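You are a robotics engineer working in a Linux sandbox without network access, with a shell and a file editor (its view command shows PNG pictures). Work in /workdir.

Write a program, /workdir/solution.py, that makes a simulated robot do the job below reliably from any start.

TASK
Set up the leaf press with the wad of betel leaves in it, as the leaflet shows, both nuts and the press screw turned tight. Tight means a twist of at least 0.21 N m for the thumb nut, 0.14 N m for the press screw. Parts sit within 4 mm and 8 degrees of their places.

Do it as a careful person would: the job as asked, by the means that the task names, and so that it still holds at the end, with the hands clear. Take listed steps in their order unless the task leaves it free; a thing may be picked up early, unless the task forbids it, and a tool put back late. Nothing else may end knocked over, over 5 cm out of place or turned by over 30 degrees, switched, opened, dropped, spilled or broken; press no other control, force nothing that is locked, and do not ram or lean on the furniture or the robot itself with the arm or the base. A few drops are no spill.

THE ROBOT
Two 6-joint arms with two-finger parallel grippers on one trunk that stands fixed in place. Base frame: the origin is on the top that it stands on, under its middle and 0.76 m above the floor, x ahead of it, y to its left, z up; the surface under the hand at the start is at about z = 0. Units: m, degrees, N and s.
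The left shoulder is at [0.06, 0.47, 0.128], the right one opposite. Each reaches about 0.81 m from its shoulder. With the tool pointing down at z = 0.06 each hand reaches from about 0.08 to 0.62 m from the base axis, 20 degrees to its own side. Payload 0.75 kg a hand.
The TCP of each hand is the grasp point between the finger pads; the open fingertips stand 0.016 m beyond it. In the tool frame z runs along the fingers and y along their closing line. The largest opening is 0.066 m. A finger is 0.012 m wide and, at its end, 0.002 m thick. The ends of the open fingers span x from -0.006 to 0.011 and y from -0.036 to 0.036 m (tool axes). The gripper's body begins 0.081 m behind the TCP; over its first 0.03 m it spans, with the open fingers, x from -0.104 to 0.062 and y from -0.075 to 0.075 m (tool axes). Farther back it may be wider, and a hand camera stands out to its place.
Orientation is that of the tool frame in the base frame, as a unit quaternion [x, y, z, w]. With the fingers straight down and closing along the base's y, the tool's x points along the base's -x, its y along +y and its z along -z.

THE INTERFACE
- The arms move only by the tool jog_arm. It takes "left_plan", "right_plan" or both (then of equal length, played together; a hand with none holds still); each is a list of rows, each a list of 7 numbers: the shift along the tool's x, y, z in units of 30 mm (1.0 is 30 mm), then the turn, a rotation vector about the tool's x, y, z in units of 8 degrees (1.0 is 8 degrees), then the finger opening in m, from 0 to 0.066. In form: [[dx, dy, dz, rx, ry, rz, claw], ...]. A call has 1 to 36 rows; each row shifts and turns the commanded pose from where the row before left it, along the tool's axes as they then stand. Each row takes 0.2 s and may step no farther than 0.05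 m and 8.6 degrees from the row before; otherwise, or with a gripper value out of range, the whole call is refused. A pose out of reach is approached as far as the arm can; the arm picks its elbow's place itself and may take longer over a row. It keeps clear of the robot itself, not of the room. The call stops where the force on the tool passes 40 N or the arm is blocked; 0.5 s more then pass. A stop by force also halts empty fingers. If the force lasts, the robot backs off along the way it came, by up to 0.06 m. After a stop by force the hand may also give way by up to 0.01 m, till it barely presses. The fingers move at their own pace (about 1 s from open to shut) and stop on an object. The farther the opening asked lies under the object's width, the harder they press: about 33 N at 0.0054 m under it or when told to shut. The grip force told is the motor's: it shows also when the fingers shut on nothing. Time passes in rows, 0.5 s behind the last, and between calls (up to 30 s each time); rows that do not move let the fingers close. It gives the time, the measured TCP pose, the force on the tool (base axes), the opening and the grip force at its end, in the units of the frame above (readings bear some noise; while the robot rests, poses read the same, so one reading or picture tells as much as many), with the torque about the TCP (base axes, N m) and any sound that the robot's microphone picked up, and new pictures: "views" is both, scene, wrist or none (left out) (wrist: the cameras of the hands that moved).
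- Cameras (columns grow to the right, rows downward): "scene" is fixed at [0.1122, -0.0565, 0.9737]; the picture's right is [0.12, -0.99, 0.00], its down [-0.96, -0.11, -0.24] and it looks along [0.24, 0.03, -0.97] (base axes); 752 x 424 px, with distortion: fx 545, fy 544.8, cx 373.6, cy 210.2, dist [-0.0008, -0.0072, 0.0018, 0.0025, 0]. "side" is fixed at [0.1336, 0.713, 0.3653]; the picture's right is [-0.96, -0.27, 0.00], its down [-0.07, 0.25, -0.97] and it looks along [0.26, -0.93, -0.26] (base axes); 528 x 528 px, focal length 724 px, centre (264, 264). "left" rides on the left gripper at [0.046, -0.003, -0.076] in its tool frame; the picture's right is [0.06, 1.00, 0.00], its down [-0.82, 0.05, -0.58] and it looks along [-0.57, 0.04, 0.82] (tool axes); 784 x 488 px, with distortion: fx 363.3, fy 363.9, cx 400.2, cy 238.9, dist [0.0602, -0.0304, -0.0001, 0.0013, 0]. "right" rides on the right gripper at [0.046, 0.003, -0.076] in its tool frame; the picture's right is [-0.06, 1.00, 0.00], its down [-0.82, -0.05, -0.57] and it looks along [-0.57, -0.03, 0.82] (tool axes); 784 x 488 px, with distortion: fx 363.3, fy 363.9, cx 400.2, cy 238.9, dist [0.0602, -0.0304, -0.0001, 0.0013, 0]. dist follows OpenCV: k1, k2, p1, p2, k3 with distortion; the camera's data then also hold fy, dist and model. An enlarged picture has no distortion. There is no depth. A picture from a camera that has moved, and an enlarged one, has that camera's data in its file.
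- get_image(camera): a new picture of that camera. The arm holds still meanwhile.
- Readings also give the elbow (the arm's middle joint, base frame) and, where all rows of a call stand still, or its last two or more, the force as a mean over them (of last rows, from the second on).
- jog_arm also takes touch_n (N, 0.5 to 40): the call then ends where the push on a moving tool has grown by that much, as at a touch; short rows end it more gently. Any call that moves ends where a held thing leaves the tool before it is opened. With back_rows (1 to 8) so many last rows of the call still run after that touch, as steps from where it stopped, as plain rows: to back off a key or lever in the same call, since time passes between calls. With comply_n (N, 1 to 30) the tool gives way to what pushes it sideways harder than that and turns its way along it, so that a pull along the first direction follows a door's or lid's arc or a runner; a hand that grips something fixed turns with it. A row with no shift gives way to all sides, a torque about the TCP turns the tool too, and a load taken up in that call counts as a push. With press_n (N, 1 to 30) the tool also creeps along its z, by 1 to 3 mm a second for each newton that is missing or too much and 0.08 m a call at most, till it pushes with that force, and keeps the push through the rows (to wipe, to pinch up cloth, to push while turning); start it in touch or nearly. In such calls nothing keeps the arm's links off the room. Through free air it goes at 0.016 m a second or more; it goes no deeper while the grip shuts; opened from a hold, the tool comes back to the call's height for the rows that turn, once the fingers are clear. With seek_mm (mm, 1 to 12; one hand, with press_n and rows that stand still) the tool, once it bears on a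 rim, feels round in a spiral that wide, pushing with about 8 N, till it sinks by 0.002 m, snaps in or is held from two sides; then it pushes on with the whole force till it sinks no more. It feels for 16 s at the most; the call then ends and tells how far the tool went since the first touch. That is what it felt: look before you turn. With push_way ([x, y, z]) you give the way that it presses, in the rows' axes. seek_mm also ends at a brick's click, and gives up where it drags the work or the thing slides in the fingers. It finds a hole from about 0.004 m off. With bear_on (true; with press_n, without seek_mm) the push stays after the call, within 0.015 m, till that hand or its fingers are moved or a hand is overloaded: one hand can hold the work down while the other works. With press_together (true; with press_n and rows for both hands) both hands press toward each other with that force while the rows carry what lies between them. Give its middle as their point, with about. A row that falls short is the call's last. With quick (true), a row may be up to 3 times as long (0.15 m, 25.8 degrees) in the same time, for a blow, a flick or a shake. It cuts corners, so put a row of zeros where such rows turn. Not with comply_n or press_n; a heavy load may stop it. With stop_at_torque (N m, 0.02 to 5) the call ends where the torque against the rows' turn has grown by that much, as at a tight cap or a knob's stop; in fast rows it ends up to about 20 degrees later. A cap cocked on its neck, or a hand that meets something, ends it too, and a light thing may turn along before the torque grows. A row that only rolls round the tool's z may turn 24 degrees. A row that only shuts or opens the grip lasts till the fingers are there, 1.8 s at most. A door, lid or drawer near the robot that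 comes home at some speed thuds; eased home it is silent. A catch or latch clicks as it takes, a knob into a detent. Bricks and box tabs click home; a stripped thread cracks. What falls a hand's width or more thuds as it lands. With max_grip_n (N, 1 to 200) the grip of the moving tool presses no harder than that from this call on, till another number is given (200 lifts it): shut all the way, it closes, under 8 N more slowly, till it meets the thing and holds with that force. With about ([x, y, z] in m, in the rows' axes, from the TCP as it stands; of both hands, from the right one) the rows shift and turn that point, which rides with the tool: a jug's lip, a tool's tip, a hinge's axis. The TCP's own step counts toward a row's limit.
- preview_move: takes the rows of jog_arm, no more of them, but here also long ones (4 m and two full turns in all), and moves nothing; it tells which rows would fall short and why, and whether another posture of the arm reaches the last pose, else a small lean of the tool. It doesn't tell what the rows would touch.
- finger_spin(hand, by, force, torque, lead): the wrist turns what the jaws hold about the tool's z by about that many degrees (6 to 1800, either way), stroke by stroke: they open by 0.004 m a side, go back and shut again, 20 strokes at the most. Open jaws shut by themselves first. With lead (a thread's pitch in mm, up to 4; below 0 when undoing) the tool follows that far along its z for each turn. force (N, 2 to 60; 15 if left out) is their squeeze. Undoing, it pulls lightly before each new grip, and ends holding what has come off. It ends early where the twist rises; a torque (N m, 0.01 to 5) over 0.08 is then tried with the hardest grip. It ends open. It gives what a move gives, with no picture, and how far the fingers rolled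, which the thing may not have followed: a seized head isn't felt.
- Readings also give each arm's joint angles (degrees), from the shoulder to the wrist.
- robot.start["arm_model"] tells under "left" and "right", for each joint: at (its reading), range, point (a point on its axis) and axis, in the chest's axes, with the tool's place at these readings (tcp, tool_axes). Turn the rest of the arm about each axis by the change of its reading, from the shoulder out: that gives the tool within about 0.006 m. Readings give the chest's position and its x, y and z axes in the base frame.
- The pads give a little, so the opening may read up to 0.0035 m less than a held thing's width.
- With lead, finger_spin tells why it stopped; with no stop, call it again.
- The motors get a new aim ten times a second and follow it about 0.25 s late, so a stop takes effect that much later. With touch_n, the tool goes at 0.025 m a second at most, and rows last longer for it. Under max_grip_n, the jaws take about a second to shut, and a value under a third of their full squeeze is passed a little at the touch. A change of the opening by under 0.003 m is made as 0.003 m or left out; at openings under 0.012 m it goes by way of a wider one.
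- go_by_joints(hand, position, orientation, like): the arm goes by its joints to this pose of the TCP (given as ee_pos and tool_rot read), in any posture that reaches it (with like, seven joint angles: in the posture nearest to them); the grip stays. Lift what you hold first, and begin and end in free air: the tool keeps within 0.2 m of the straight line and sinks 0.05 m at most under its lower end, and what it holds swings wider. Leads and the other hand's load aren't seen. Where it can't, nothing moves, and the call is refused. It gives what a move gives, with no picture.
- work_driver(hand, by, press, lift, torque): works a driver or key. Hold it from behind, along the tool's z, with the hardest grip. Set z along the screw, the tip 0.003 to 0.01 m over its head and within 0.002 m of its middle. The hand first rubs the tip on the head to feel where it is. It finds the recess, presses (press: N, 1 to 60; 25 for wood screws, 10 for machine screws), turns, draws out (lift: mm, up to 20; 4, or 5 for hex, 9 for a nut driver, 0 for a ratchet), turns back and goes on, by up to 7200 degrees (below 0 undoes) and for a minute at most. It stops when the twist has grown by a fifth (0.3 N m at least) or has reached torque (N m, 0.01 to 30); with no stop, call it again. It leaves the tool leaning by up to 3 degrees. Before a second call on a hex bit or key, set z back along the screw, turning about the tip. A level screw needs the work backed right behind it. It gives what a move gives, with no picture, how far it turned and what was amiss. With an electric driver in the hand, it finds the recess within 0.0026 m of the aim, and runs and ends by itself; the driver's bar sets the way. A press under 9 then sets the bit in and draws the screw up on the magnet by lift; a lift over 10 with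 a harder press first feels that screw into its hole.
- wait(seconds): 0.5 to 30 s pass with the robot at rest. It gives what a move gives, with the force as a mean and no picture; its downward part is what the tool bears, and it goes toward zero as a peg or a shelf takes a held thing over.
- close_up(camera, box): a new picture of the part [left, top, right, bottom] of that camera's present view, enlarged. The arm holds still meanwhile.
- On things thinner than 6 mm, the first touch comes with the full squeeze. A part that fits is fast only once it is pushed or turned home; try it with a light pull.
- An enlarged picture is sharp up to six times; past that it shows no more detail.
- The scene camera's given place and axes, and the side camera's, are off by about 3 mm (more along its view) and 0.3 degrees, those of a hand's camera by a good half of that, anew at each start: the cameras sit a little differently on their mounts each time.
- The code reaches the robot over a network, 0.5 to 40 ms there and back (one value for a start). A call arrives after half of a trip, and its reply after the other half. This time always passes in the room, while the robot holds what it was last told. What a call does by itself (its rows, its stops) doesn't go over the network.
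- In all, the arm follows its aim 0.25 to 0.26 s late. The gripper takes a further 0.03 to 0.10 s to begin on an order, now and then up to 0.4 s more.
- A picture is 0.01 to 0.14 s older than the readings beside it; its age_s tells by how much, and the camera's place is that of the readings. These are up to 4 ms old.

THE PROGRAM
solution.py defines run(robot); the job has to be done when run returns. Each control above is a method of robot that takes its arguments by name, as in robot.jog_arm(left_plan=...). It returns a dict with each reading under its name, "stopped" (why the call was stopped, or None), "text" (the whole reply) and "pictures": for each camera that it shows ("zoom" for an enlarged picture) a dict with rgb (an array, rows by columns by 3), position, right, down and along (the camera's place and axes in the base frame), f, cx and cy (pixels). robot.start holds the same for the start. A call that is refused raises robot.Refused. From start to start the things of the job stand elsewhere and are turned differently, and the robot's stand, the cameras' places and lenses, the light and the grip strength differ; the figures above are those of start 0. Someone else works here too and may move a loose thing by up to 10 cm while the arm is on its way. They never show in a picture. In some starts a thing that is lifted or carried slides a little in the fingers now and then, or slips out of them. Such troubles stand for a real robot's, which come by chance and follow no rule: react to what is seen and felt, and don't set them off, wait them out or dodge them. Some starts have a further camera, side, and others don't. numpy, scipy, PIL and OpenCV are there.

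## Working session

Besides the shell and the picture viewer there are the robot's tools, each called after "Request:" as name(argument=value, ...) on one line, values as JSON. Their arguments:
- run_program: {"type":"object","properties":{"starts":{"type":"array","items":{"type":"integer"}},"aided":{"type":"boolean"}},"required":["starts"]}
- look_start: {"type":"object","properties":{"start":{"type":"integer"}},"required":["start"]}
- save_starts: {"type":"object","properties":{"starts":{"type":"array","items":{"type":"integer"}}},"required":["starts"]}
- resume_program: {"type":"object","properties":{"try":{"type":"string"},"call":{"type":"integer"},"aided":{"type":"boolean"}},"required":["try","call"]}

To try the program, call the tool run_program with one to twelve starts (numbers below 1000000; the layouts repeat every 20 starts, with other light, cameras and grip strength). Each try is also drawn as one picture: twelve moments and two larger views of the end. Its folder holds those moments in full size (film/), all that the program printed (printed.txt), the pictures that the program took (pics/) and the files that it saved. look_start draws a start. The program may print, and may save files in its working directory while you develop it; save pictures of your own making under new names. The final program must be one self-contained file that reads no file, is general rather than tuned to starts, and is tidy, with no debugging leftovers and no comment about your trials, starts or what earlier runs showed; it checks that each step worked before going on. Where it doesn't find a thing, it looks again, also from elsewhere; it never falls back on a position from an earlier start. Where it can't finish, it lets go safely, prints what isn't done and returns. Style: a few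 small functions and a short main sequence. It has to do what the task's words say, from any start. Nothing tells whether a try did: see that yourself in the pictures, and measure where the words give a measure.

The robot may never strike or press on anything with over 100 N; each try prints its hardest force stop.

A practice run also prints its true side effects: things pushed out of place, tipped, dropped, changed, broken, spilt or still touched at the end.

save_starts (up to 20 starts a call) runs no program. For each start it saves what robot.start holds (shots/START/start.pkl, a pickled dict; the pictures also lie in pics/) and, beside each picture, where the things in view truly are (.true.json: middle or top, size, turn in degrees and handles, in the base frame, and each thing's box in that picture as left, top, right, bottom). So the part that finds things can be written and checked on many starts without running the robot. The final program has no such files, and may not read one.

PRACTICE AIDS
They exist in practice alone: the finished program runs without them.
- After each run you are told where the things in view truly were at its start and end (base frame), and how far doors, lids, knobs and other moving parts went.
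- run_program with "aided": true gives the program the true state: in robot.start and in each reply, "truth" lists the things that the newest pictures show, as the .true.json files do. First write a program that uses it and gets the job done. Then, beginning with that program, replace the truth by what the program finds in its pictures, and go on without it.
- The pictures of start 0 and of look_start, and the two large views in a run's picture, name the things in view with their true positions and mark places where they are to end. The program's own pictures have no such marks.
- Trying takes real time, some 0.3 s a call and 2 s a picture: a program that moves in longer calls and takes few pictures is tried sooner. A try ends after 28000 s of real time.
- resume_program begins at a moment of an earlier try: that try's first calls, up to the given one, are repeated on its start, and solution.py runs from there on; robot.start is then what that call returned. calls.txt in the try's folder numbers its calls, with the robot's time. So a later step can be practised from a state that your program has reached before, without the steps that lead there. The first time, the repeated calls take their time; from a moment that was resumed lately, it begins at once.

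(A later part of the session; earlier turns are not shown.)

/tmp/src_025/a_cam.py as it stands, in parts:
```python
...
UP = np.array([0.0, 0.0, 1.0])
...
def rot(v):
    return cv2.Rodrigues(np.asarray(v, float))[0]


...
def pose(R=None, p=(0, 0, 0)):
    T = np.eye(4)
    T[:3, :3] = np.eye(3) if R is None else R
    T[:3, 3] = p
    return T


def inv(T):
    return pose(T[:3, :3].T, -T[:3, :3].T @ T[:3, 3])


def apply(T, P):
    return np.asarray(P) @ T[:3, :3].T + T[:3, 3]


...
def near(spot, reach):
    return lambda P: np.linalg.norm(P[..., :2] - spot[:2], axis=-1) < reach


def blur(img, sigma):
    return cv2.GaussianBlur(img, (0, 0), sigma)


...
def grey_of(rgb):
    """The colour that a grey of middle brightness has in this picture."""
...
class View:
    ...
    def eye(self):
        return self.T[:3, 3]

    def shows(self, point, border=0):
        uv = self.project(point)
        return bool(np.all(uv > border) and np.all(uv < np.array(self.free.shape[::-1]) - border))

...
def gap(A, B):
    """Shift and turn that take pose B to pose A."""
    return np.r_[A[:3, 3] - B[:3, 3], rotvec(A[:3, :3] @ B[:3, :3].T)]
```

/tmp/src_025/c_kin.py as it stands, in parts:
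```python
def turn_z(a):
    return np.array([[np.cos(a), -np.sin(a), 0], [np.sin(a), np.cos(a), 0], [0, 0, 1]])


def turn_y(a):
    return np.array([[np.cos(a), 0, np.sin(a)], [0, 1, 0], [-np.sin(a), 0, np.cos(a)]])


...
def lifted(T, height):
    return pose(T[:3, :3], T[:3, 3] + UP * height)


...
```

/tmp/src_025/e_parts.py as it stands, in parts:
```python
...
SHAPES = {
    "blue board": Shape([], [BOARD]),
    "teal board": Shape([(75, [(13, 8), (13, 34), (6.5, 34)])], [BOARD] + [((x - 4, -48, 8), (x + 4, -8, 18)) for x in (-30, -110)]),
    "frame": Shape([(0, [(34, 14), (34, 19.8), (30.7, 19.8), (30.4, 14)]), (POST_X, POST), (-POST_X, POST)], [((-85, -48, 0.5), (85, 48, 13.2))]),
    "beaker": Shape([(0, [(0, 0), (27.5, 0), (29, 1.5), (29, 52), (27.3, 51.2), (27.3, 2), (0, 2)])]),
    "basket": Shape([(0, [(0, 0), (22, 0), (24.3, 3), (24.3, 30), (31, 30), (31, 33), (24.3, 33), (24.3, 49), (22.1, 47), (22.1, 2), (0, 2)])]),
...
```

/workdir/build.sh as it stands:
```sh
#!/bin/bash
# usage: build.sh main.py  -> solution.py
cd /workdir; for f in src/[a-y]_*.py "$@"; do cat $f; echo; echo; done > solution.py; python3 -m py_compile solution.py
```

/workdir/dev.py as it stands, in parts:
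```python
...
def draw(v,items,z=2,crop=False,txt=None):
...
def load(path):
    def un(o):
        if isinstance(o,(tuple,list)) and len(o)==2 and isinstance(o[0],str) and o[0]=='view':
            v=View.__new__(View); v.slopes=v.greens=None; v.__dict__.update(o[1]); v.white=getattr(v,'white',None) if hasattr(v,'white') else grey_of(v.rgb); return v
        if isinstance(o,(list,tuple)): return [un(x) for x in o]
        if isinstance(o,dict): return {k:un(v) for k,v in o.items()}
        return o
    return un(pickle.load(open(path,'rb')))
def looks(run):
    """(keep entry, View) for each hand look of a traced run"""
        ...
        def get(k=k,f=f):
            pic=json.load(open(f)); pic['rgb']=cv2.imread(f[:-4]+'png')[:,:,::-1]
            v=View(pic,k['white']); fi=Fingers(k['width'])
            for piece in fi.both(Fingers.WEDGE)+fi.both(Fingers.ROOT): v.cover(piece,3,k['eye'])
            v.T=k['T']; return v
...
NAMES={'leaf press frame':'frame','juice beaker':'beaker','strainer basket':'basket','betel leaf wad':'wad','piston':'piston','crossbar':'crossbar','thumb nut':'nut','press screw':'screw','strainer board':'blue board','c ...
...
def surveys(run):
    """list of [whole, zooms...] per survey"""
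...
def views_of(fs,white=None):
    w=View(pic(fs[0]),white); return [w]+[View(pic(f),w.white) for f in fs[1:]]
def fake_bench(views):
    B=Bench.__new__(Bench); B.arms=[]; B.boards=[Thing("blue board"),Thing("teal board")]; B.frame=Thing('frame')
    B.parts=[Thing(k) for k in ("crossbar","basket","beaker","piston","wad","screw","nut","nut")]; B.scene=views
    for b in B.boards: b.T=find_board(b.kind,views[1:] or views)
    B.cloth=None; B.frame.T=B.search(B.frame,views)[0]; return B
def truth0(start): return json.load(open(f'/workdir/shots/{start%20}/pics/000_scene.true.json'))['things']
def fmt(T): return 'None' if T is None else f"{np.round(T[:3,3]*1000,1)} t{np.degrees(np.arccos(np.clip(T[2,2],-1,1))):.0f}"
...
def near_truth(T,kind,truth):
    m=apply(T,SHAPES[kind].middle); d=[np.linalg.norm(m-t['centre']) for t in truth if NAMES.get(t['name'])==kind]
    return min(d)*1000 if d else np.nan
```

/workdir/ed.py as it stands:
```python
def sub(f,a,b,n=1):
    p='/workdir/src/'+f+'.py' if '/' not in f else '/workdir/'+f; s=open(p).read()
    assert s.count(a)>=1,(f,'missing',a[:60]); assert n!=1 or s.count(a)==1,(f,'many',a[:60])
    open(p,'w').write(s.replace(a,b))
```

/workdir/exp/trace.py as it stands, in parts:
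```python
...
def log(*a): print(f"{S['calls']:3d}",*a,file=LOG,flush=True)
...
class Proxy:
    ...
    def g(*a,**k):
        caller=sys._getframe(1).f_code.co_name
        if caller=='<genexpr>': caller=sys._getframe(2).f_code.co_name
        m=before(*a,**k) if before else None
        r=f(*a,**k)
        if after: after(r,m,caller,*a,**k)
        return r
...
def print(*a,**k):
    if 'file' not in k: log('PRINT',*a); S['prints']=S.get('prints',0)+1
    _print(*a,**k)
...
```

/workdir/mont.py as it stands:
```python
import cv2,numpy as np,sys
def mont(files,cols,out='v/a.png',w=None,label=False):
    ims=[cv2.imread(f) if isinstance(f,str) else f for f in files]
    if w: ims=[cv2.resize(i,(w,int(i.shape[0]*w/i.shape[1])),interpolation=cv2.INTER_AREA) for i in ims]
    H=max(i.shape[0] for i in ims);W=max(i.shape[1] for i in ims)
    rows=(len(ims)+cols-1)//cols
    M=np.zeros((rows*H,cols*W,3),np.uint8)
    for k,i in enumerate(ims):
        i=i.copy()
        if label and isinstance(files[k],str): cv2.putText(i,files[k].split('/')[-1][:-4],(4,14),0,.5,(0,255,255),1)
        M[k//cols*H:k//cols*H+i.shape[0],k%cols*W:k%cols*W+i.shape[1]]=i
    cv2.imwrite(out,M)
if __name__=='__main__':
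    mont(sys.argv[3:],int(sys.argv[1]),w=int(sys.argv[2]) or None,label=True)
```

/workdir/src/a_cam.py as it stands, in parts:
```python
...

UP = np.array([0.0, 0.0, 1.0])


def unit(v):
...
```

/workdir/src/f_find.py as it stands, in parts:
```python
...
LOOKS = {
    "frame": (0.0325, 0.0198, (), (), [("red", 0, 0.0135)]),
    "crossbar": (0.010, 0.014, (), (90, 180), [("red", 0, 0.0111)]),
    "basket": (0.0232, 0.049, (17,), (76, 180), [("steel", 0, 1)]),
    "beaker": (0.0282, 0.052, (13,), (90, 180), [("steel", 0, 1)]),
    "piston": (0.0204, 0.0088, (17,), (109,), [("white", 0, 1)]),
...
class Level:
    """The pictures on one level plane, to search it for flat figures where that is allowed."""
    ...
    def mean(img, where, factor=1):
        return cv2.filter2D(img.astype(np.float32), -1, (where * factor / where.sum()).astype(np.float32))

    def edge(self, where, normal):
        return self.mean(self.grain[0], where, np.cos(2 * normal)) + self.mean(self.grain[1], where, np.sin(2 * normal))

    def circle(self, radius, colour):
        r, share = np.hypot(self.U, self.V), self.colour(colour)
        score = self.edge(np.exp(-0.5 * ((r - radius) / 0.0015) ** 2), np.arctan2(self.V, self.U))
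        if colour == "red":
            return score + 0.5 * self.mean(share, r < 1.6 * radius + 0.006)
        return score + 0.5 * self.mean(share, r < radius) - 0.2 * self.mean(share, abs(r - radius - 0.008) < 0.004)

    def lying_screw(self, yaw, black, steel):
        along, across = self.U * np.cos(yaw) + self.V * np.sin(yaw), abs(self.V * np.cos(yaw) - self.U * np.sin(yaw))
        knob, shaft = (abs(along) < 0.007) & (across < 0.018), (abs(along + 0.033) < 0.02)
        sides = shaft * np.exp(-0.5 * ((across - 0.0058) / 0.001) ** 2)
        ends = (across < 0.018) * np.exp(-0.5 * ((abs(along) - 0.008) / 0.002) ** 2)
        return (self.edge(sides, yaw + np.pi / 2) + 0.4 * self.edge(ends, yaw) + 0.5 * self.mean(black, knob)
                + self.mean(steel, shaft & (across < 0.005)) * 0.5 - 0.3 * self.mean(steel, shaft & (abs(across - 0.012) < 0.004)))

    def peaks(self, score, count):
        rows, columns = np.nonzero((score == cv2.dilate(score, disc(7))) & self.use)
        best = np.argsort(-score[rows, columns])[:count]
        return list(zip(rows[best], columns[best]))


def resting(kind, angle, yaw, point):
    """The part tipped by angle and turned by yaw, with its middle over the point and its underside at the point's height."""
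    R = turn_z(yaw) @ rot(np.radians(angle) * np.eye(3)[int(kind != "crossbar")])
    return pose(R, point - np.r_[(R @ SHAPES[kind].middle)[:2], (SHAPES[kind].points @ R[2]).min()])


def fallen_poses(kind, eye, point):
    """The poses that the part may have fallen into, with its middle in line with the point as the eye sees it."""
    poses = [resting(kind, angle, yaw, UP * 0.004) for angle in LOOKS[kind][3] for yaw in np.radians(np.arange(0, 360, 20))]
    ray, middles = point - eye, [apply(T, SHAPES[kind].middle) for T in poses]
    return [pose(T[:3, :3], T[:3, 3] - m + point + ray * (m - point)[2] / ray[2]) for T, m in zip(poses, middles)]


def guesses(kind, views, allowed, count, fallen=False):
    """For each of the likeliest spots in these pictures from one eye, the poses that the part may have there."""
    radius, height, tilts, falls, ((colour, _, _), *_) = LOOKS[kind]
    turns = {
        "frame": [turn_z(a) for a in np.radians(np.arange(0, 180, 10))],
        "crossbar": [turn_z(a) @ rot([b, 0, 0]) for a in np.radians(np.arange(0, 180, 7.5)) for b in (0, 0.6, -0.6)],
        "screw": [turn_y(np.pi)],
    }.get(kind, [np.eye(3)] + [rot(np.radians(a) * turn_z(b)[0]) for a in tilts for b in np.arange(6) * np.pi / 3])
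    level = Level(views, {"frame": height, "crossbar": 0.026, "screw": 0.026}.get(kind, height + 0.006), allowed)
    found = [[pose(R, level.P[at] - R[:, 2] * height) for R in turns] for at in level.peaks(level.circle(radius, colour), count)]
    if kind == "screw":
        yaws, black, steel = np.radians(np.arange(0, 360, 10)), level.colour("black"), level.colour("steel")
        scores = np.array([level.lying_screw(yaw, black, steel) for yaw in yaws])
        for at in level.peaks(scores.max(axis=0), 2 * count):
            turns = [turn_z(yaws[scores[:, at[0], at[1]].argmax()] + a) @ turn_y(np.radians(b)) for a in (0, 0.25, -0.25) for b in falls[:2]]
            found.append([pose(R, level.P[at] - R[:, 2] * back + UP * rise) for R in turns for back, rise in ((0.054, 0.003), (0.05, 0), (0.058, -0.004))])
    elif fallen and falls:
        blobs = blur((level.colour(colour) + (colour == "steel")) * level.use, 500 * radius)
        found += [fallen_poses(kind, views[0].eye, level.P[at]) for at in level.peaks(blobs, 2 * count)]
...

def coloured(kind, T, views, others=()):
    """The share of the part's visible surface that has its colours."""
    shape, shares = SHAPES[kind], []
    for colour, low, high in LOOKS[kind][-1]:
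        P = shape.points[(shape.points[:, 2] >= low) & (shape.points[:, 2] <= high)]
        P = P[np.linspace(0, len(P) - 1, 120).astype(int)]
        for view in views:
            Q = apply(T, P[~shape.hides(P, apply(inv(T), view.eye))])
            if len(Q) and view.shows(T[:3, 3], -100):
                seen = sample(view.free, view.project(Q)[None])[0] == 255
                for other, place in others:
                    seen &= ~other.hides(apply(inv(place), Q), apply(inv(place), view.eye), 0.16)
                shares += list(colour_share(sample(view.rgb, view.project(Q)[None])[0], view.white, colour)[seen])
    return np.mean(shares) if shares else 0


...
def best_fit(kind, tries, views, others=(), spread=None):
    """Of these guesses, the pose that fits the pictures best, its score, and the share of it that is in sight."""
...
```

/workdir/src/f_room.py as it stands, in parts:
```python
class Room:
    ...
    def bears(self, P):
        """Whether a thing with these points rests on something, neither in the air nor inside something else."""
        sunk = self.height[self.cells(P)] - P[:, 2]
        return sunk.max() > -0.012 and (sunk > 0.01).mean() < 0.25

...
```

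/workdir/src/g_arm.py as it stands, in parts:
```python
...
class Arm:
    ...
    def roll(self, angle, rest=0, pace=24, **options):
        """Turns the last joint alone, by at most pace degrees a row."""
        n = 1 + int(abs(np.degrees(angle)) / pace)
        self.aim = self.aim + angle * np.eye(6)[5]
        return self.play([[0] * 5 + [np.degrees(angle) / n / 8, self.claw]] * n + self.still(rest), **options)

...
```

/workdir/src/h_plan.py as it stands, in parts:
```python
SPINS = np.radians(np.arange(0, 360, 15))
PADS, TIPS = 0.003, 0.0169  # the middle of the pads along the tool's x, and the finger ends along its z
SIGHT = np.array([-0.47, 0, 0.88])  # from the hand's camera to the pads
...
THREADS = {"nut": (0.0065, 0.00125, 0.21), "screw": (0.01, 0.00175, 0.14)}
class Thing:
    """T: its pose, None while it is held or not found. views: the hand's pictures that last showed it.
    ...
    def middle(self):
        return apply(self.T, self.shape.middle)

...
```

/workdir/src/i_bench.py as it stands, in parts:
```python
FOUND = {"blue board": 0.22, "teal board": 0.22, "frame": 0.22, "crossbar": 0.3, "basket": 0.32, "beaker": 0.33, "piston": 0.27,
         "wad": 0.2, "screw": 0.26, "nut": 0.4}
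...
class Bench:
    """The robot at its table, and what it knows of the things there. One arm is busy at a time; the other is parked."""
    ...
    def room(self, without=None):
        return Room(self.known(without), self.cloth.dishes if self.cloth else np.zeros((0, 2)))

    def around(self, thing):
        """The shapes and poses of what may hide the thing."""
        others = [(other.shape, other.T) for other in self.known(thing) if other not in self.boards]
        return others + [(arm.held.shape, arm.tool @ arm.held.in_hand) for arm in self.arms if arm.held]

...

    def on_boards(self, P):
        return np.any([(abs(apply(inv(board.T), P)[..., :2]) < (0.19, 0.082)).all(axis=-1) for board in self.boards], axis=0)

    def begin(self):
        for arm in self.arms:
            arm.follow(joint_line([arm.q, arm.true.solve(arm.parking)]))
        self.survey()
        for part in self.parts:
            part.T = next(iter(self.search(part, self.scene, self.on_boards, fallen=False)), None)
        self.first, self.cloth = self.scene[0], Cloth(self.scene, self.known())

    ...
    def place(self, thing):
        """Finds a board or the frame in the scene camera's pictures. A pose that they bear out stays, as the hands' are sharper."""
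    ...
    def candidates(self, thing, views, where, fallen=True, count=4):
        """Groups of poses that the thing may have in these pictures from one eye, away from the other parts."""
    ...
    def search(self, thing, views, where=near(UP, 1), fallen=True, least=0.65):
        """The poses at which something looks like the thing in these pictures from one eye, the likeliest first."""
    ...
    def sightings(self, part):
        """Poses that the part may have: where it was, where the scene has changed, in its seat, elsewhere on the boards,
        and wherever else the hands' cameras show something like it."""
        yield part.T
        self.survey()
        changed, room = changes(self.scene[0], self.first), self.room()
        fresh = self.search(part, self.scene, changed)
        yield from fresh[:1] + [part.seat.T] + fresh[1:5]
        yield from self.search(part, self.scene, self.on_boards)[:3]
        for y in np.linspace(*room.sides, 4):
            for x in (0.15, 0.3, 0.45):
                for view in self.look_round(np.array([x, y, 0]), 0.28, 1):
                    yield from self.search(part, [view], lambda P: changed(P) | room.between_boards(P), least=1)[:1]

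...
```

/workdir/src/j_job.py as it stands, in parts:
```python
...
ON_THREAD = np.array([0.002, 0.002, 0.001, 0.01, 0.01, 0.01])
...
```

View /workdir/v/a.png

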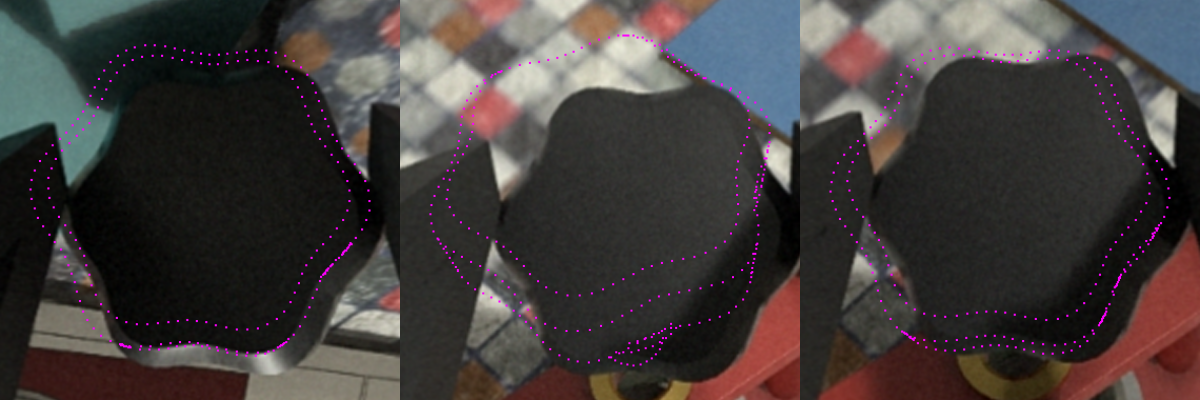

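```bash
cd /workdir && ./py - <<'E'
from ed import sub
sub('i_bench','''SLEEVE = (''','''HELD = {"crossbar": 0.3, "basket": 0.27, "beaker": 0.24, "piston": 0.18, "wad": 0.13, "screw": 0.3, "nut": 0.35}
SLEEVE = (''')
sub('i_bench','FOUND = {"blue','# the least scores of a fit to a thing on the table, and to one in the fingers\nFOUND = {"blue')
sub('i_bench','''        if score < FOUND[part.kind]:
            T, score, _ = slid''','''        if score < 1.3 * HELD[part.kind]:
            T, score, _ = slid''')
sub('i_bench','if score > 0.75 * FOUND[part.kind]:','if score > HELD[part.kind]:')
E
cat > t_tmp.py <<'E'
from dev import *
import re
for run in('025_start20','025_start22','025_start33','025_start26','023_start24','023_start27'):
  LK={k['call']:(k,g) for k,g in looks(run)}
  for l in open(f'runs/{run}/log.txt'):
    m=re.match(r' *(\d+) +fit sits (nut|screw)',l)
    if not m: continue
    c=int(m[1]); kind=m[2]; ks=[LK[x] for x in(c-2,c) if x in LK]; k=ks[-1][0]; views=[g() for _,g in ks]
    things=k['things']; F=[T for a,T in things if a=='frame'][0]
    tool=ks[0][0]['T']@inv(k['eye']); me=min([T for a,T in things if a==kind],key=lambda T:np.linalg.norm((T-tool)[:2,3]))
    if kind=='nut': home=F@pose(p=(.062*np.sign(apply(inv(F),me[:3,3])[0]),0,.1275))
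    else: home=lifted([T for a,T in things if a=='crossbar'][0],-.01)
    travel=THREADS[kind][0]; others=[(SHAPES[a],T) for a,T in things if T is not me and 'board' not in a]
    tries=[lifted(home,h) for h in np.arange(0,travel+.001,.003)]
    T,s,_=best_fit(kind,tries,views,others,ON_THREAD)
    tr=min([t for t in k['truth'] if NAMES.get(t['name'])==kind],key=lambda t:np.linalg.norm(t['centre']-me[:3,3]))
    print(run,c,kind,f'{s:.2f}',gap(T,home)[:3]*1000,'true z',tr['centre'][2],tr['tilt'])
E
./py t_tmp.py
```

```text
025_start20 436 nut 0.58 [-1.53 -1.94 -0.07] true z 0.134 0
025_start20 586 nut 0.55 [-1.93  1.29  0.94] true z 0.134 0
025_start20 726 screw 0.41 [-0.34 -0.38  0.39] true z 0.138 0
025_start20 761 screw 0.35 [-0.84 -0.71  0.18] true z 0.138 0
025_start22 428 nut 0.72 [-1.50  0.24  0.06] true z 0.134 0
025_start22 603 nut 0.60 [-1.37 -0.43 -0.18] true z 0.134 0
025_start33 416 nut 0.45 [-0.12 -0.39  0.50] true z 0.134 0
025_start33 456 nut 0.45 [ 1.61 -1.32  0.54] true z 0.134 0
025_start33 496 nut 0.47 [ 1.69 -1.41  0.70] true z 0.134 0
025_start33 603 nut 0.43 [ 2.04 -1.47  1.58] true z 0.134 0
025_start33 642 nut 0.42 [ 1.40 -1.30  0.63] true z 0.134 0
025_start33 684 nut 0.42 [ 1.91 -1.45  1.66] true z 0.134 0
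025_start33 723 nut 0.43 [ 1.59 -1.34  0.69] true z 0.134 0
025_start33 762 nut 0.43 [ 1.97 -1.42  1.78] true z 0.134 0
025_start26 401 nut 0.60 [ 0.37 -1.50  0.04] true z 0.134 0
025_start26 562 nut 0.42 [ 0.56  0.44  0.85] true z 0.134 0
025_start26 624 nut 0.65 [-0.67  0.35  0.30] true z 0.134 0
025_start26 832 screw 0.29 [-0.25  0.62  0.54] true z 0.138 0
025_start26 869 screw 0.29 [-0.48  0.51  0.41] true z 0.138 0
025_start26 900 screw 0.31 [-0.63  0.08  0.29] true z 0.138 0
025_start26 932 screw 0.30 [-0.72  0.09  0.28] true z 0.138 0
025_start26 965 screw 0.29 [-0.47  0.12  0.57] true z 0.138 0
025_start26 996 screw 0.31 [-0.63 -0.03  0.43] true z 0.138 0
025_start26 1027 screw 0.28 [-0.80  0.17  0.34] true z 0.138 0
025_start26 1062 screw 0.31 [-0.71  0.11  0.56] true z 0.138 0
025_start26 1096 screw 0.29 [-0.88  0.15  0.40] true z 0.138 0
023_start24 410 nut 0.48 [ 0.03  0.20 -0.00] true z 0.134 0
023_start24 538 nut 0.19 [ 1.04 -1.87  0.06] true z 0.134 0
023_start24 562 nut 0.53 [ 0.04 -0.03  0.46] true z 0.134 0
023_start27 339 nut 0.64 [-3.15 -3.95  0.48] true z 0.134 0
023_start27 525 nut 0.66 [ 0.03 -0.41 -0.18] true z 0.134 0
023_start27 711 nut 0.53 [-0.97 -0.55  0.49] true z 0.134 0
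```

```bash
cd /workdir && ./py - <<'E'
from ed import sub
sub('j_job','''    off, slack = gap(T, home())[:3], 0.015 if part.kind == "wad" else 0.004
    part.seated = score > 0.6 * FOUND[part.kind] and np.linalg.norm(off[:2]) < slack and abs(off[2]) < max(slack, 0.6 * travel) and T[2, 2] > np.cos(0.14)
''','''    off, slack = gap(T, home())[:3], (0.015, 0.015) if part.kind == "wad" else (0.006, max(0.004, 0.6 * travel))
    part.seated = score > 0.55 * FOUND[part.kind] and np.all([np.linalg.norm(off[:2]), abs(off[2])] < np.array(slack)) and T[2, 2] > np.cos(0.14)
''')
E
cat > t_begin.py <<'E'
from dev import *
for run in sorted(r[5:] for p in sys.argv[1:] for r in glob.glob(f'runs/{p}*')):
    t0=time.time(); B=Bench.__new__(Bench); B.arms=[]; B.boards=[Thing("blue board"),Thing("teal board")]; B.frame=Thing('frame'); B.cloth=None
    B.parts=[Thing(k) for k in ("crossbar","basket","beaker","piston","wad","screw","nut","nut")]; B.scene=views_of(surveys(run)[0])
    ok=[B.place(t) for t in(*B.boards,B.frame)]; truth=truth0(int(run.split('start')[1]))
    for p in B.parts: p.T=next(iter(B.search(p,B.scene,B.on_boards,fallen=False)),None)
    print(run,ok,' '.join(f"{p.kind} {'None' if p.T is None else np.round(near_truth(p.T,p.kind,truth))}" for p in B.parts),f'{time.time()-t0:.0f}s')
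E
./py t_begin.py 023 025; ./build.sh exp/trace.py
```

```text
023_start21 [True, True, True] crossbar 10.0 basket 9.0 beaker 14.0 piston 10.0 wad 9.0 screw 12.0 nut 10.0 nut 12.0 30s
023_start23 [True, True, True] crossbar 6.0 basket 6.0 beaker 5.0 piston 9.0 wad 5.0 screw 3.0 nut 4.0 nut 6.0 29s
023_start24 [True, True, True] crossbar 3.0 basket 5.0 beaker 7.0 piston 6.0 wad 4.0 screw 7.0 nut 6.0 nut 3.0 29s
023_start25 [True, True, True] crossbar 9.0 basket 10.0 beaker 6.0 piston 11.0 wad 11.0 screw 11.0 nut 9.0 nut 9.0 30s
023_start27 [True, True, True] crossbar 7.0 basket 9.0 beaker 8.0 piston 9.0 wad 9.0 screw 6.0 nut 8.0 nut 10.0 29s
023_start28 [True, True, True] crossbar 9.0 basket 8.0 beaker 7.0 piston 7.0 wad 4.0 screw 11.0 nut 3.0 nut 2.0 29s
025_start20 [True, True, True] crossbar 15.0 basket 11.0 beaker 11.0 piston 11.0 wad 11.0 screw 10.0 nut 10.0 nut 11.0 29s
025_start22 [True, True, True] crossbar 7.0 basket 7.0 beaker 7.0 piston 7.0 wad 5.0 screw 9.0 nut 5.0 nut 8.0 28s
025_start26 [True, True, True] crossbar 7.0 basket 2.0 beaker 5.0 piston 4.0 wad 3.0 screw 41.0 nut 8.0 nut 5.0 28s
025_start33 [True, True, True] crossbar 8.0 basket 6.0 beaker 11.0 piston 7.0 wad 6.0 screw 7.0 nut 9.0 nut 7.0 27s
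025_start36 [True, True, True] crossbar 10.0 basket 6.0 beaker 12.0 piston 8.0 wad 6.0 screw 112.0 nut 6.0 nut 8.0 27s
025_start37 [True, True, True] crossbar 7.0 basket 7.0 beaker 7.0 piston 10.0 wad 8.0 screw 8.0 nut 7.0 nut 7.0 28s
```

```bash
cd /workdir && grep "begin screw" runs/025_start26/log.txt runs/025_start36/log.txt; cat > t_tmp.py <<'E'
from dev import *
ims=[]
for run in('025_start26','025_start36'):
    B=fake_bench(views_of(surveys(run)[0])); truth=truth0(int(run[-2:])); sc=B.parts[5]; tr=[t for t in truth if t['name']=='press screw'][0]; print(tr['centre'],tr['tilt'],tr['yaw'])
    B.parts[0].T=B.search(B.parts[0],B.scene,B.on_boards,False)[0]
    R=[]
    for tries in B.candidates(sc,B.scene,B.on_boards,False):
        sharp=[v for v in B.scene[1:] if v.shows(tries[0][:3,3],30)][:1] or B.scene[:1]
        T,s,_=best_fit('screw',tries,sharp,B.around(sc)); R.append((s,T,sharp[0]))
        print(f'{s:.2f}',fmt(T),round(near_truth(T,'screw',truth)),B.room(sc).bears(apply(T,sc.shape.points)))
    R.sort(key=lambda r:-r[0])
    for s,T,v in R[:2]+[min(R,key=lambda r:near_truth(r[1],'screw',truth))]: ims.append(draw(v,[(sc.shape,T)],z=3,crop=400,txt=f'{s:.2f}'))
mont(ims,3)
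E
./py t_tmp.py
```

```text
runs/025_start26/log.txt:  9    search begin screw 0.22 0.17 0.15 0.13 best [489.0 -139.4 28.8] t82 y8 
runs/025_start36/log.txt:  9    search begin screw 0.20 0.17 0.16 0.15 best [471.4 -218.3 23.0] t76 y13 
[0.445, -0.088, 0.029] 90 165.0
0.13 [ 337.10  228.10   71.80] t173 333 True
0.16 [ 250.20  221.30   73.10] t168 368 True
0.09 [ 419.10  177.10   70.80] t176 268 True
0.12 [472.00 -92.40  72.50] t176 29 True
0.15 [ 469.50 -158.40   12.70] t78 48 True
0.20 [ 475.90 -139.80   28.30] t81 41 True
0.13 [486.60 -94.40  30.90] t95 58 True
0.11 [501.80 -70.00   2.50] t65 54 False
0.10 [ 497.40 -112.90   11.30] t79 75 False
0.09 [492.20 -85.00  25.20] t87 54 True
0.11 [ 377.10  353.40   21.60] t103 431 True
0.13 [ 489.40 -158.00   24.70] t96 111 True
[0.404, -0.19, 0.031] 180 43.0
0.12 [ 245.30   99.70   71.90] t176 329 True
0.16 [ 330.30   31.20   74.10] t179 234 True
0.16 [ 343.20  118.70   76.00] t171 315 True
0.17 [ 354.60   33.90   76.20] t169 226 True
0.20 [ 478.10 -234.20   13.40] t70 112 True
0.12 [ 523.80 -181.60   28.60] t81 129 True
0.19 [ 536.20 -229.20   27.50] t92 150 True
0.20 [ 539.90 -241.50   21.40] t93 160 True
0.15 [ 205.70 -215.30   18.70] t95 172 True
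0.10 [ 313.20  159.20   30.10] t104 364 True
0.12 [ 235.30 -228.10   24.00] t87 203 True
0.13 [ 417.70   36.30   26.50] t103 225 True
```

View /workdir/v/a.png

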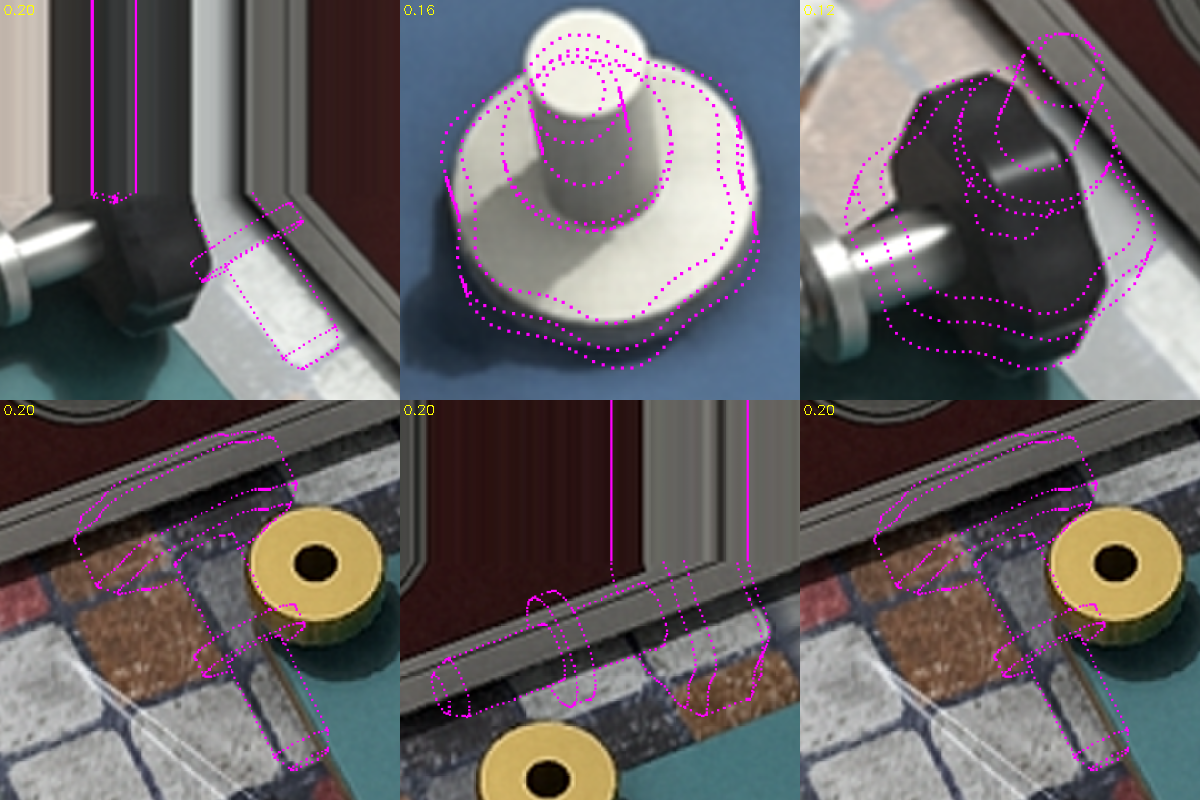

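```bash
cd /workdir && cat > t_tmp.py <<'E'
from dev import *
rows=[]
for s in range(20):
    T=truth0(s); by={NAMES.get(t['name']):t for t in T}
    for t in T:
        k=NAMES.get(t['name'])
        if k and 'board' not in k and k!='frame':
            b=by.get('blue board' if k in('beaker','basket','wad','piston') else 'teal board')
            if b: d=np.array(t['centre'][:2])-b['centre'][:2]; rows.append((s,k,round(d[0]*1000),round(d[1]*1000*np.sign(b['centre'][1]))))
print([r for r in rows if abs(r[2])>165 or abs(r[3])>65])
def sc_all():
    for run in sorted(r[5:] for p in ('023','025') for r in glob.glob(f'runs/{p}*')): yield run,views_of(surveys(run)[0])
    for f in sorted(glob.glob('runs/006*/data.pkl')):
        v=load(f)['scene']; w=grey_of(v[0].rgb)
        for x in v: x.white=w
        yield f.split('/')[1],v
for run,views in sc_all():
    B=fake_bench(views); truth=truth0(int(run.split('start')[1])); tr=[t for t in truth if t['name']=='press screw']
    if not tr: continue
    c=np.array(tr[0]['centre']); room=B.room()
    level=Level(views,.026,room.between_boards); black=level.colour('black')
    out=[]
    for sc in (blur(black*level.use,7),blur(black*level.use,10),blur(black*level.use,7)-.6*blur(black*level.use,20)):
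        d=[np.linalg.norm((level.P[at]-c)[:2]) for at in level.peaks(sc,30)]
        out.append(next((i for i,x in enumerate(d) if x<.04),None))
    print(run,out)
E
./py t_tmp.py
```

```text
[(0, 'piston', 128, -66), (2, 'nut', -169, -32), (4, 'nut', -169, -38), (5, 'beaker', -173, 6), (6, 'nut', -178, -25), (7, 'beaker', -175, 16), (8, 'beaker', -172, 4), (10, 'beaker', -175, 43), (13, 'beaker', -174, -20), (13, 'piston', 130, -66), (14, 'beaker', -154, -68), (16, 'screw', 49, -98), (18, 'screw', -50, -67)]
023_start21 [1, 0, 4]
023_start23 [0, 0, 0]
023_start24 [0, 0, 0]
023_start25 [0, 0, 0]
023_start27 [0, 0, 1]
023_start28 [1, 1, 1]
025_start20 [0, 1, 1]
025_start22 [1, 1, 1]
025_start26 [2, 2, 0]
025_start33 [0, 0, 1]
025_start36 [0, 0, 1]
025_start37 [1, 0, 4]
006_start21 [1, 0, 4]
006_start23 [0, 0, 0]
006_start24 [0, 0, 0]
006_start25 [0, 0, 0]
006_start27 [0, 0, 1]
006_start28 [1, 1, 1]
```

```bash
cd /workdir && ./py - <<'E'
from ed import sub
import re
s=open('src/f_find.py').read()
a=s.index('    def lying_screw'); b=s.index('    def peaks'); s=s[:a]+s[b:]
a=s.index('def fallen_poses'); b=s.index('def coloured')
s=s[:a]+'''def fallen_poses(kind, eye, point):
    """The poses that the part may have fallen into, with its first colour's middle in line with the point as the eye sees it."""
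    _, _, _, falls, ((_, low, high), *_) = LOOKS[kind]
    poses = [resting(kind, angle, yaw, UP * 0.004) for angle in falls for yaw in SPINS[:1 if angle == 180 and kind != "crossbar" else None]]
    ray, middles = point - eye, [apply(T, UP * (low + min(high, 2 * SHAPES[kind].middle[2])) / 2) for T in poses]
    return [pose(T[:3, :3], T[:3, 3] - m + point + ray * (m - point)[2] / ray[2]) for T, m in zip(poses, middles)]


def guesses(kind, views, allowed, count, fallen=False):
    """For each of the likeliest spots in these pictures from one eye, the poses that the part may have there."""
    radius, height, tilts, falls, ((colour, _, _), *_) = LOOKS[kind]
    turns = {
        "frame": [turn_z(a) for a in np.radians(np.arange(0, 180, 10))],
        "crossbar": [turn_z(a) @ rot([b, 0, 0]) for a in np.radians(np.arange(0, 180, 7.5)) for b in (0, 0.6, -0.6)],
    }.get(kind, [np.eye(3)] + [rot(np.radians(a) * turn_z(b)[0]) for a in tilts for b in np.arange(6) * np.pi / 3])
    level, found = Level(views, {"frame": height, "crossbar": 0.026, "screw": 0.026}.get(kind, height + 0.006), allowed), []
    if kind != "screw":
        found += [[pose(R, level.P[at] - R[:, 2] * height) for R in turns] for at in level.peaks(level.circle(radius, colour), count)]
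    if kind == "screw" or (fallen and falls):
        blobs = blur((level.colour(colour) + (colour == "steel")) * level.use, 400 * radius)
        found += [fallen_poses(kind, views[0].eye, level.P[at]) for at in level.peaks(blobs, 2 * count)]
    return found


'''+s[b:]
open('src/f_find.py','w').write(s)
sub('h_plan','SPINS = np.radians(np.arange(0, 360, 15))\n','')
sub('a_cam','UP = np.array([0.0, 0.0, 1.0])\n','UP = np.array([0.0, 0.0, 1.0])\nSPINS = np.radians(np.arange(0, 360, 15))\n')
sub('i_bench','''    def on_boards(self, P):
        return np.any([(abs(apply(inv(board.T), P)[..., :2]) < (0.19, 0.082)).all(axis=-1) for board in self.boards], axis=0)

''','')
sub('i_bench','self.search(part, self.scene, self.on_boards, fallen=False)','self.search(part, self.scene, self.room().between_boards, fallen=False)')
sub('i_bench','self.search(part, self.scene, self.on_boards)[:3]','self.search(part, self.scene, room.between_boards)[:3]')
sub('i_bench','elsewhere on the boards,','elsewhere between the boards,')
sub('./t_begin.py','B.on_boards','B.room().between_boards')
E
./py t_begin.py 023 025
```

```text
023_start21 [True, True, True] crossbar 10.0 basket 9.0 beaker 14.0 piston 10.0 wad 9.0 screw 52.0 nut 10.0 nut 12.0 35s
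023_start23 [True, True, True] crossbar 6.0 basket 6.0 beaker 5.0 piston 9.0 wad 5.0 screw 304.0 nut 4.0 nut 6.0 34s
023_start24 [True, True, True] crossbar 3.0 basket 5.0 beaker 7.0 piston 6.0 wad 4.0 screw 506.0 nut 6.0 nut 3.0 34s
023_start25 [True, True, True] crossbar 9.0 basket 10.0 beaker 6.0 piston 11.0 wad 11.0 screw 9.0 nut 9.0 nut 9.0 35s
023_start27 [True, True, True] crossbar 7.0 basket 9.0 beaker 8.0 piston 9.0 wad 9.0 screw 25.0 nut 8.0 nut 10.0 34s
023_start28 [True, True, True] crossbar 9.0 basket 8.0 beaker 7.0 piston 7.0 wad 4.0 screw 5.0 nut 3.0 nut 2.0 34s
025_start20 [True, True, True] crossbar 15.0 basket 11.0 beaker 11.0 piston 11.0 wad 11.0 screw 11.0 nut 10.0 nut 11.0 35s
025_start22 [True, True, True] crossbar 7.0 basket 7.0 beaker 7.0 piston 7.0 wad 5.0 screw 403.0 nut 5.0 nut 8.0 33s
025_start26 [True, True, True] crossbar 7.0 basket 2.0 beaker 5.0 piston 4.0 wad 3.0 screw 4.0 nut 8.0 nut 5.0 32s
025_start33 [True, True, True] crossbar 8.0 basket 6.0 beaker 11.0 piston 7.0 wad 6.0 screw 8.0 nut 9.0 nut 7.0 35s
025_start36 [True, True, True] crossbar 10.0 basket 6.0 beaker 12.0 piston 8.0 wad 6.0 screw 390.0 nut 6.0 nut 8.0 34s
025_start37 [True, True, True] crossbar 201.0 basket 7.0 beaker 7.0 piston 10.0 wad 8.0 screw 7.0 nut 7.0 nut 7.0 32s
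```

```bash
cd /workdir && ./py - <<'E'
from ed import sub
sub('f_find','''    def peaks(self, score, count):''','''    def lying_screw(self, yaw, black, steel):
        along, across = self.U * np.cos(yaw) + self.V * np.sin(yaw), abs(self.V * np.cos(yaw) - self.U * np.sin(yaw))
        knob, shaft = (abs(along) < 0.007) & (across < 0.018), (abs(along + 0.033) < 0.02)
        sides = shaft * np.exp(-0.5 * ((across - 0.0058) / 0.001) ** 2)
        ends = (across < 0.018) * np.exp(-0.5 * ((abs(along) - 0.008) / 0.002) ** 2)
        return (self.edge(sides, yaw + np.pi / 2) + 0.4 * self.edge(ends, yaw) + 0.5 * self.mean(black, knob)
                + self.mean(steel, shaft & (across < 0.005)) * 0.5 - 0.3 * self.mean(steel, shaft & (abs(across - 0.012) < 0.004)))

    def screws(self, count):
        """For each of the blackest spots, the poses that a screw lying with its knob there may have."""
        yaws, black, steel = np.radians(np.arange(0, 360, 10)), self.colour("black"), self.colour("steel")
        scores = np.array([self.lying_screw(yaw, black, steel) for yaw in yaws])
        for at in self.peaks(blur(black * self.use, 7), count):
            around = near(self.P[at], 0.018)(self.P)
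            spots, best = self.P[around][scores[:, around].argmax(axis=1)], scores[:, around].max(axis=1)
            tops = np.argsort(-best * (best >= np.maximum(np.roll(best, 1), np.roll(best, -1))))[:3]
            turns = [(spots[i], turn_z(yaws[i] + a) @ turn_y(b)) for i in tops for a in (0, 0.2, -0.2) for b in np.radians([90, 71])]
            yield [pose(R, spot - R[:, 2] * back + UP * rise) for spot, R in turns for back, rise in ((0.054, 0.003), (0.05, 0), (0.058, -0.004))]

    def peaks(self, score, count):''')
sub('f_find','''for b in (0, 0.6, -0.6)],
''','''for b in (0, 0.6, -0.6)],
        "screw": [turn_y(np.pi)],
''')
sub('f_find','''    level, found = Level(views, {"frame": height, "crossbar": 0.026, "screw": 0.026}.get(kind, height + 0.006), allowed), []
    if kind != "screw":
        found += [[pose(R, level.P[at] - R[:, 2] * height) for R in turns] for at in level.peaks(level.circle(radius, colour), count)]
    if kind == "screw" or (fallen and falls):
''','''    level = Level(views, {"frame": height, "crossbar": 0.026, "screw": 0.022}.get(kind, height + 0.006), allowed)
    found = [[pose(R, level.P[at] - R[:, 2] * height) for R in turns] for at in level.peaks(level.circle(radius, colour), count)]
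    if kind == "screw":
        found += level.screws(count)
    elif fallen and falls:
''')
sub('f_find','((0.054, 0.003), (0.05, 0), (0.058, -0.004))','((0.054, 0.007), (0.05, 0.004), (0.058, 0))')
sub('f_find','''    """The poses that the part may have fallen into, with its first colour's middle in line with the point as the eye sees it."""
    _, _, _, falls, ((_, low, high), *_) = LOOKS[kind]
    poses = [resting(kind, angle, yaw, UP * 0.004) for angle in falls for yaw in SPINS[:1 if angle == 180 and kind != "crossbar" else None]]
    ray, middles = point - eye, [apply(T, UP * (low + min(high, 2 * SHAPES[kind].middle[2])) / 2) for T in poses]
''','''    """The poses that the part may have fallen into, with its middle in line with the point as the eye sees it."""
    poses = [resting(kind, angle, yaw, UP * 0.004) for angle in LOOKS[kind][3] for yaw in SPINS[:1 if angle == 180 and kind != "crossbar" else None]]
    ray, middles = point - eye, [apply(T, SHAPES[kind].middle) for T in poses]
''')
E
cat > t_tmp.py <<'E'
from dev import *
ims=[]
for run,kind in [('025_start37',0)]+[(r,5) for r in('023_start21','023_start23','023_start24','023_start27','025_start22','025_start26','025_start36')]:
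    B=fake_bench(views_of(surveys(run)[0])); truth=truth0(int(run[-2:])); sc=B.parts[kind]
    R=[]; t=time.time()
    for tries in B.candidates(sc,B.scene,B.room().between_boards,False):
        sharp=[v for v in B.scene[1:] if v.shows(tries[0][:3,3],30)][:1] or B.scene[:1]
        T,s,_=best_fit(sc.kind,tries,sharp,B.around(sc)); R.append((s,T,sharp[0]))
    R.sort(key=lambda r:-r[0])
    print(run,[(round(float(s),2),round(near_truth(T,sc.kind,truth))) for s,T,v in R[:5]],f'{time.time()-t:.0f}s')
    for s,T,v in R[:1]: ims.append(draw(v,[(sc.shape,T)],z=3,crop=300,txt=f'{s:.2f}'))
mont(ims,4)
E
./py t_tmp.py
```

```text
025_start37 [(0.25, 201), (0.23, 206), (0.21, 337), (0.18, 199)] 4s
023_start21 [(0.33, 11), (0.27, 10), (0.19, 124), (0.15, 310), (0.14, 324)] 11s
023_start23 [(0.38, 3), (0.16, 351), (0.16, 350), (0.15, 373), (0.15, 420)] 11s
023_start24 [(0.45, 7), (0.19, 431), (0.19, 380), (0.17, 433), (0.15, 458)] 11s
023_start27 [(0.41, 5), (0.21, 537), (0.19, 540), (0.13, 453), (0.12, 544)] 10s
025_start22 [(0.46, 16), (0.19, 335), (0.19, 376), (0.18, 373), (0.15, 368)] 11s
025_start26 [(0.42, 6), (0.16, 443), (0.16, 369), (0.15, 424), (0.13, 334)] 10s
025_start36 [(0.32, 379), (0.26, 356), (0.24, 50), (0.23, 238), (0.16, 315)] 12s
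```

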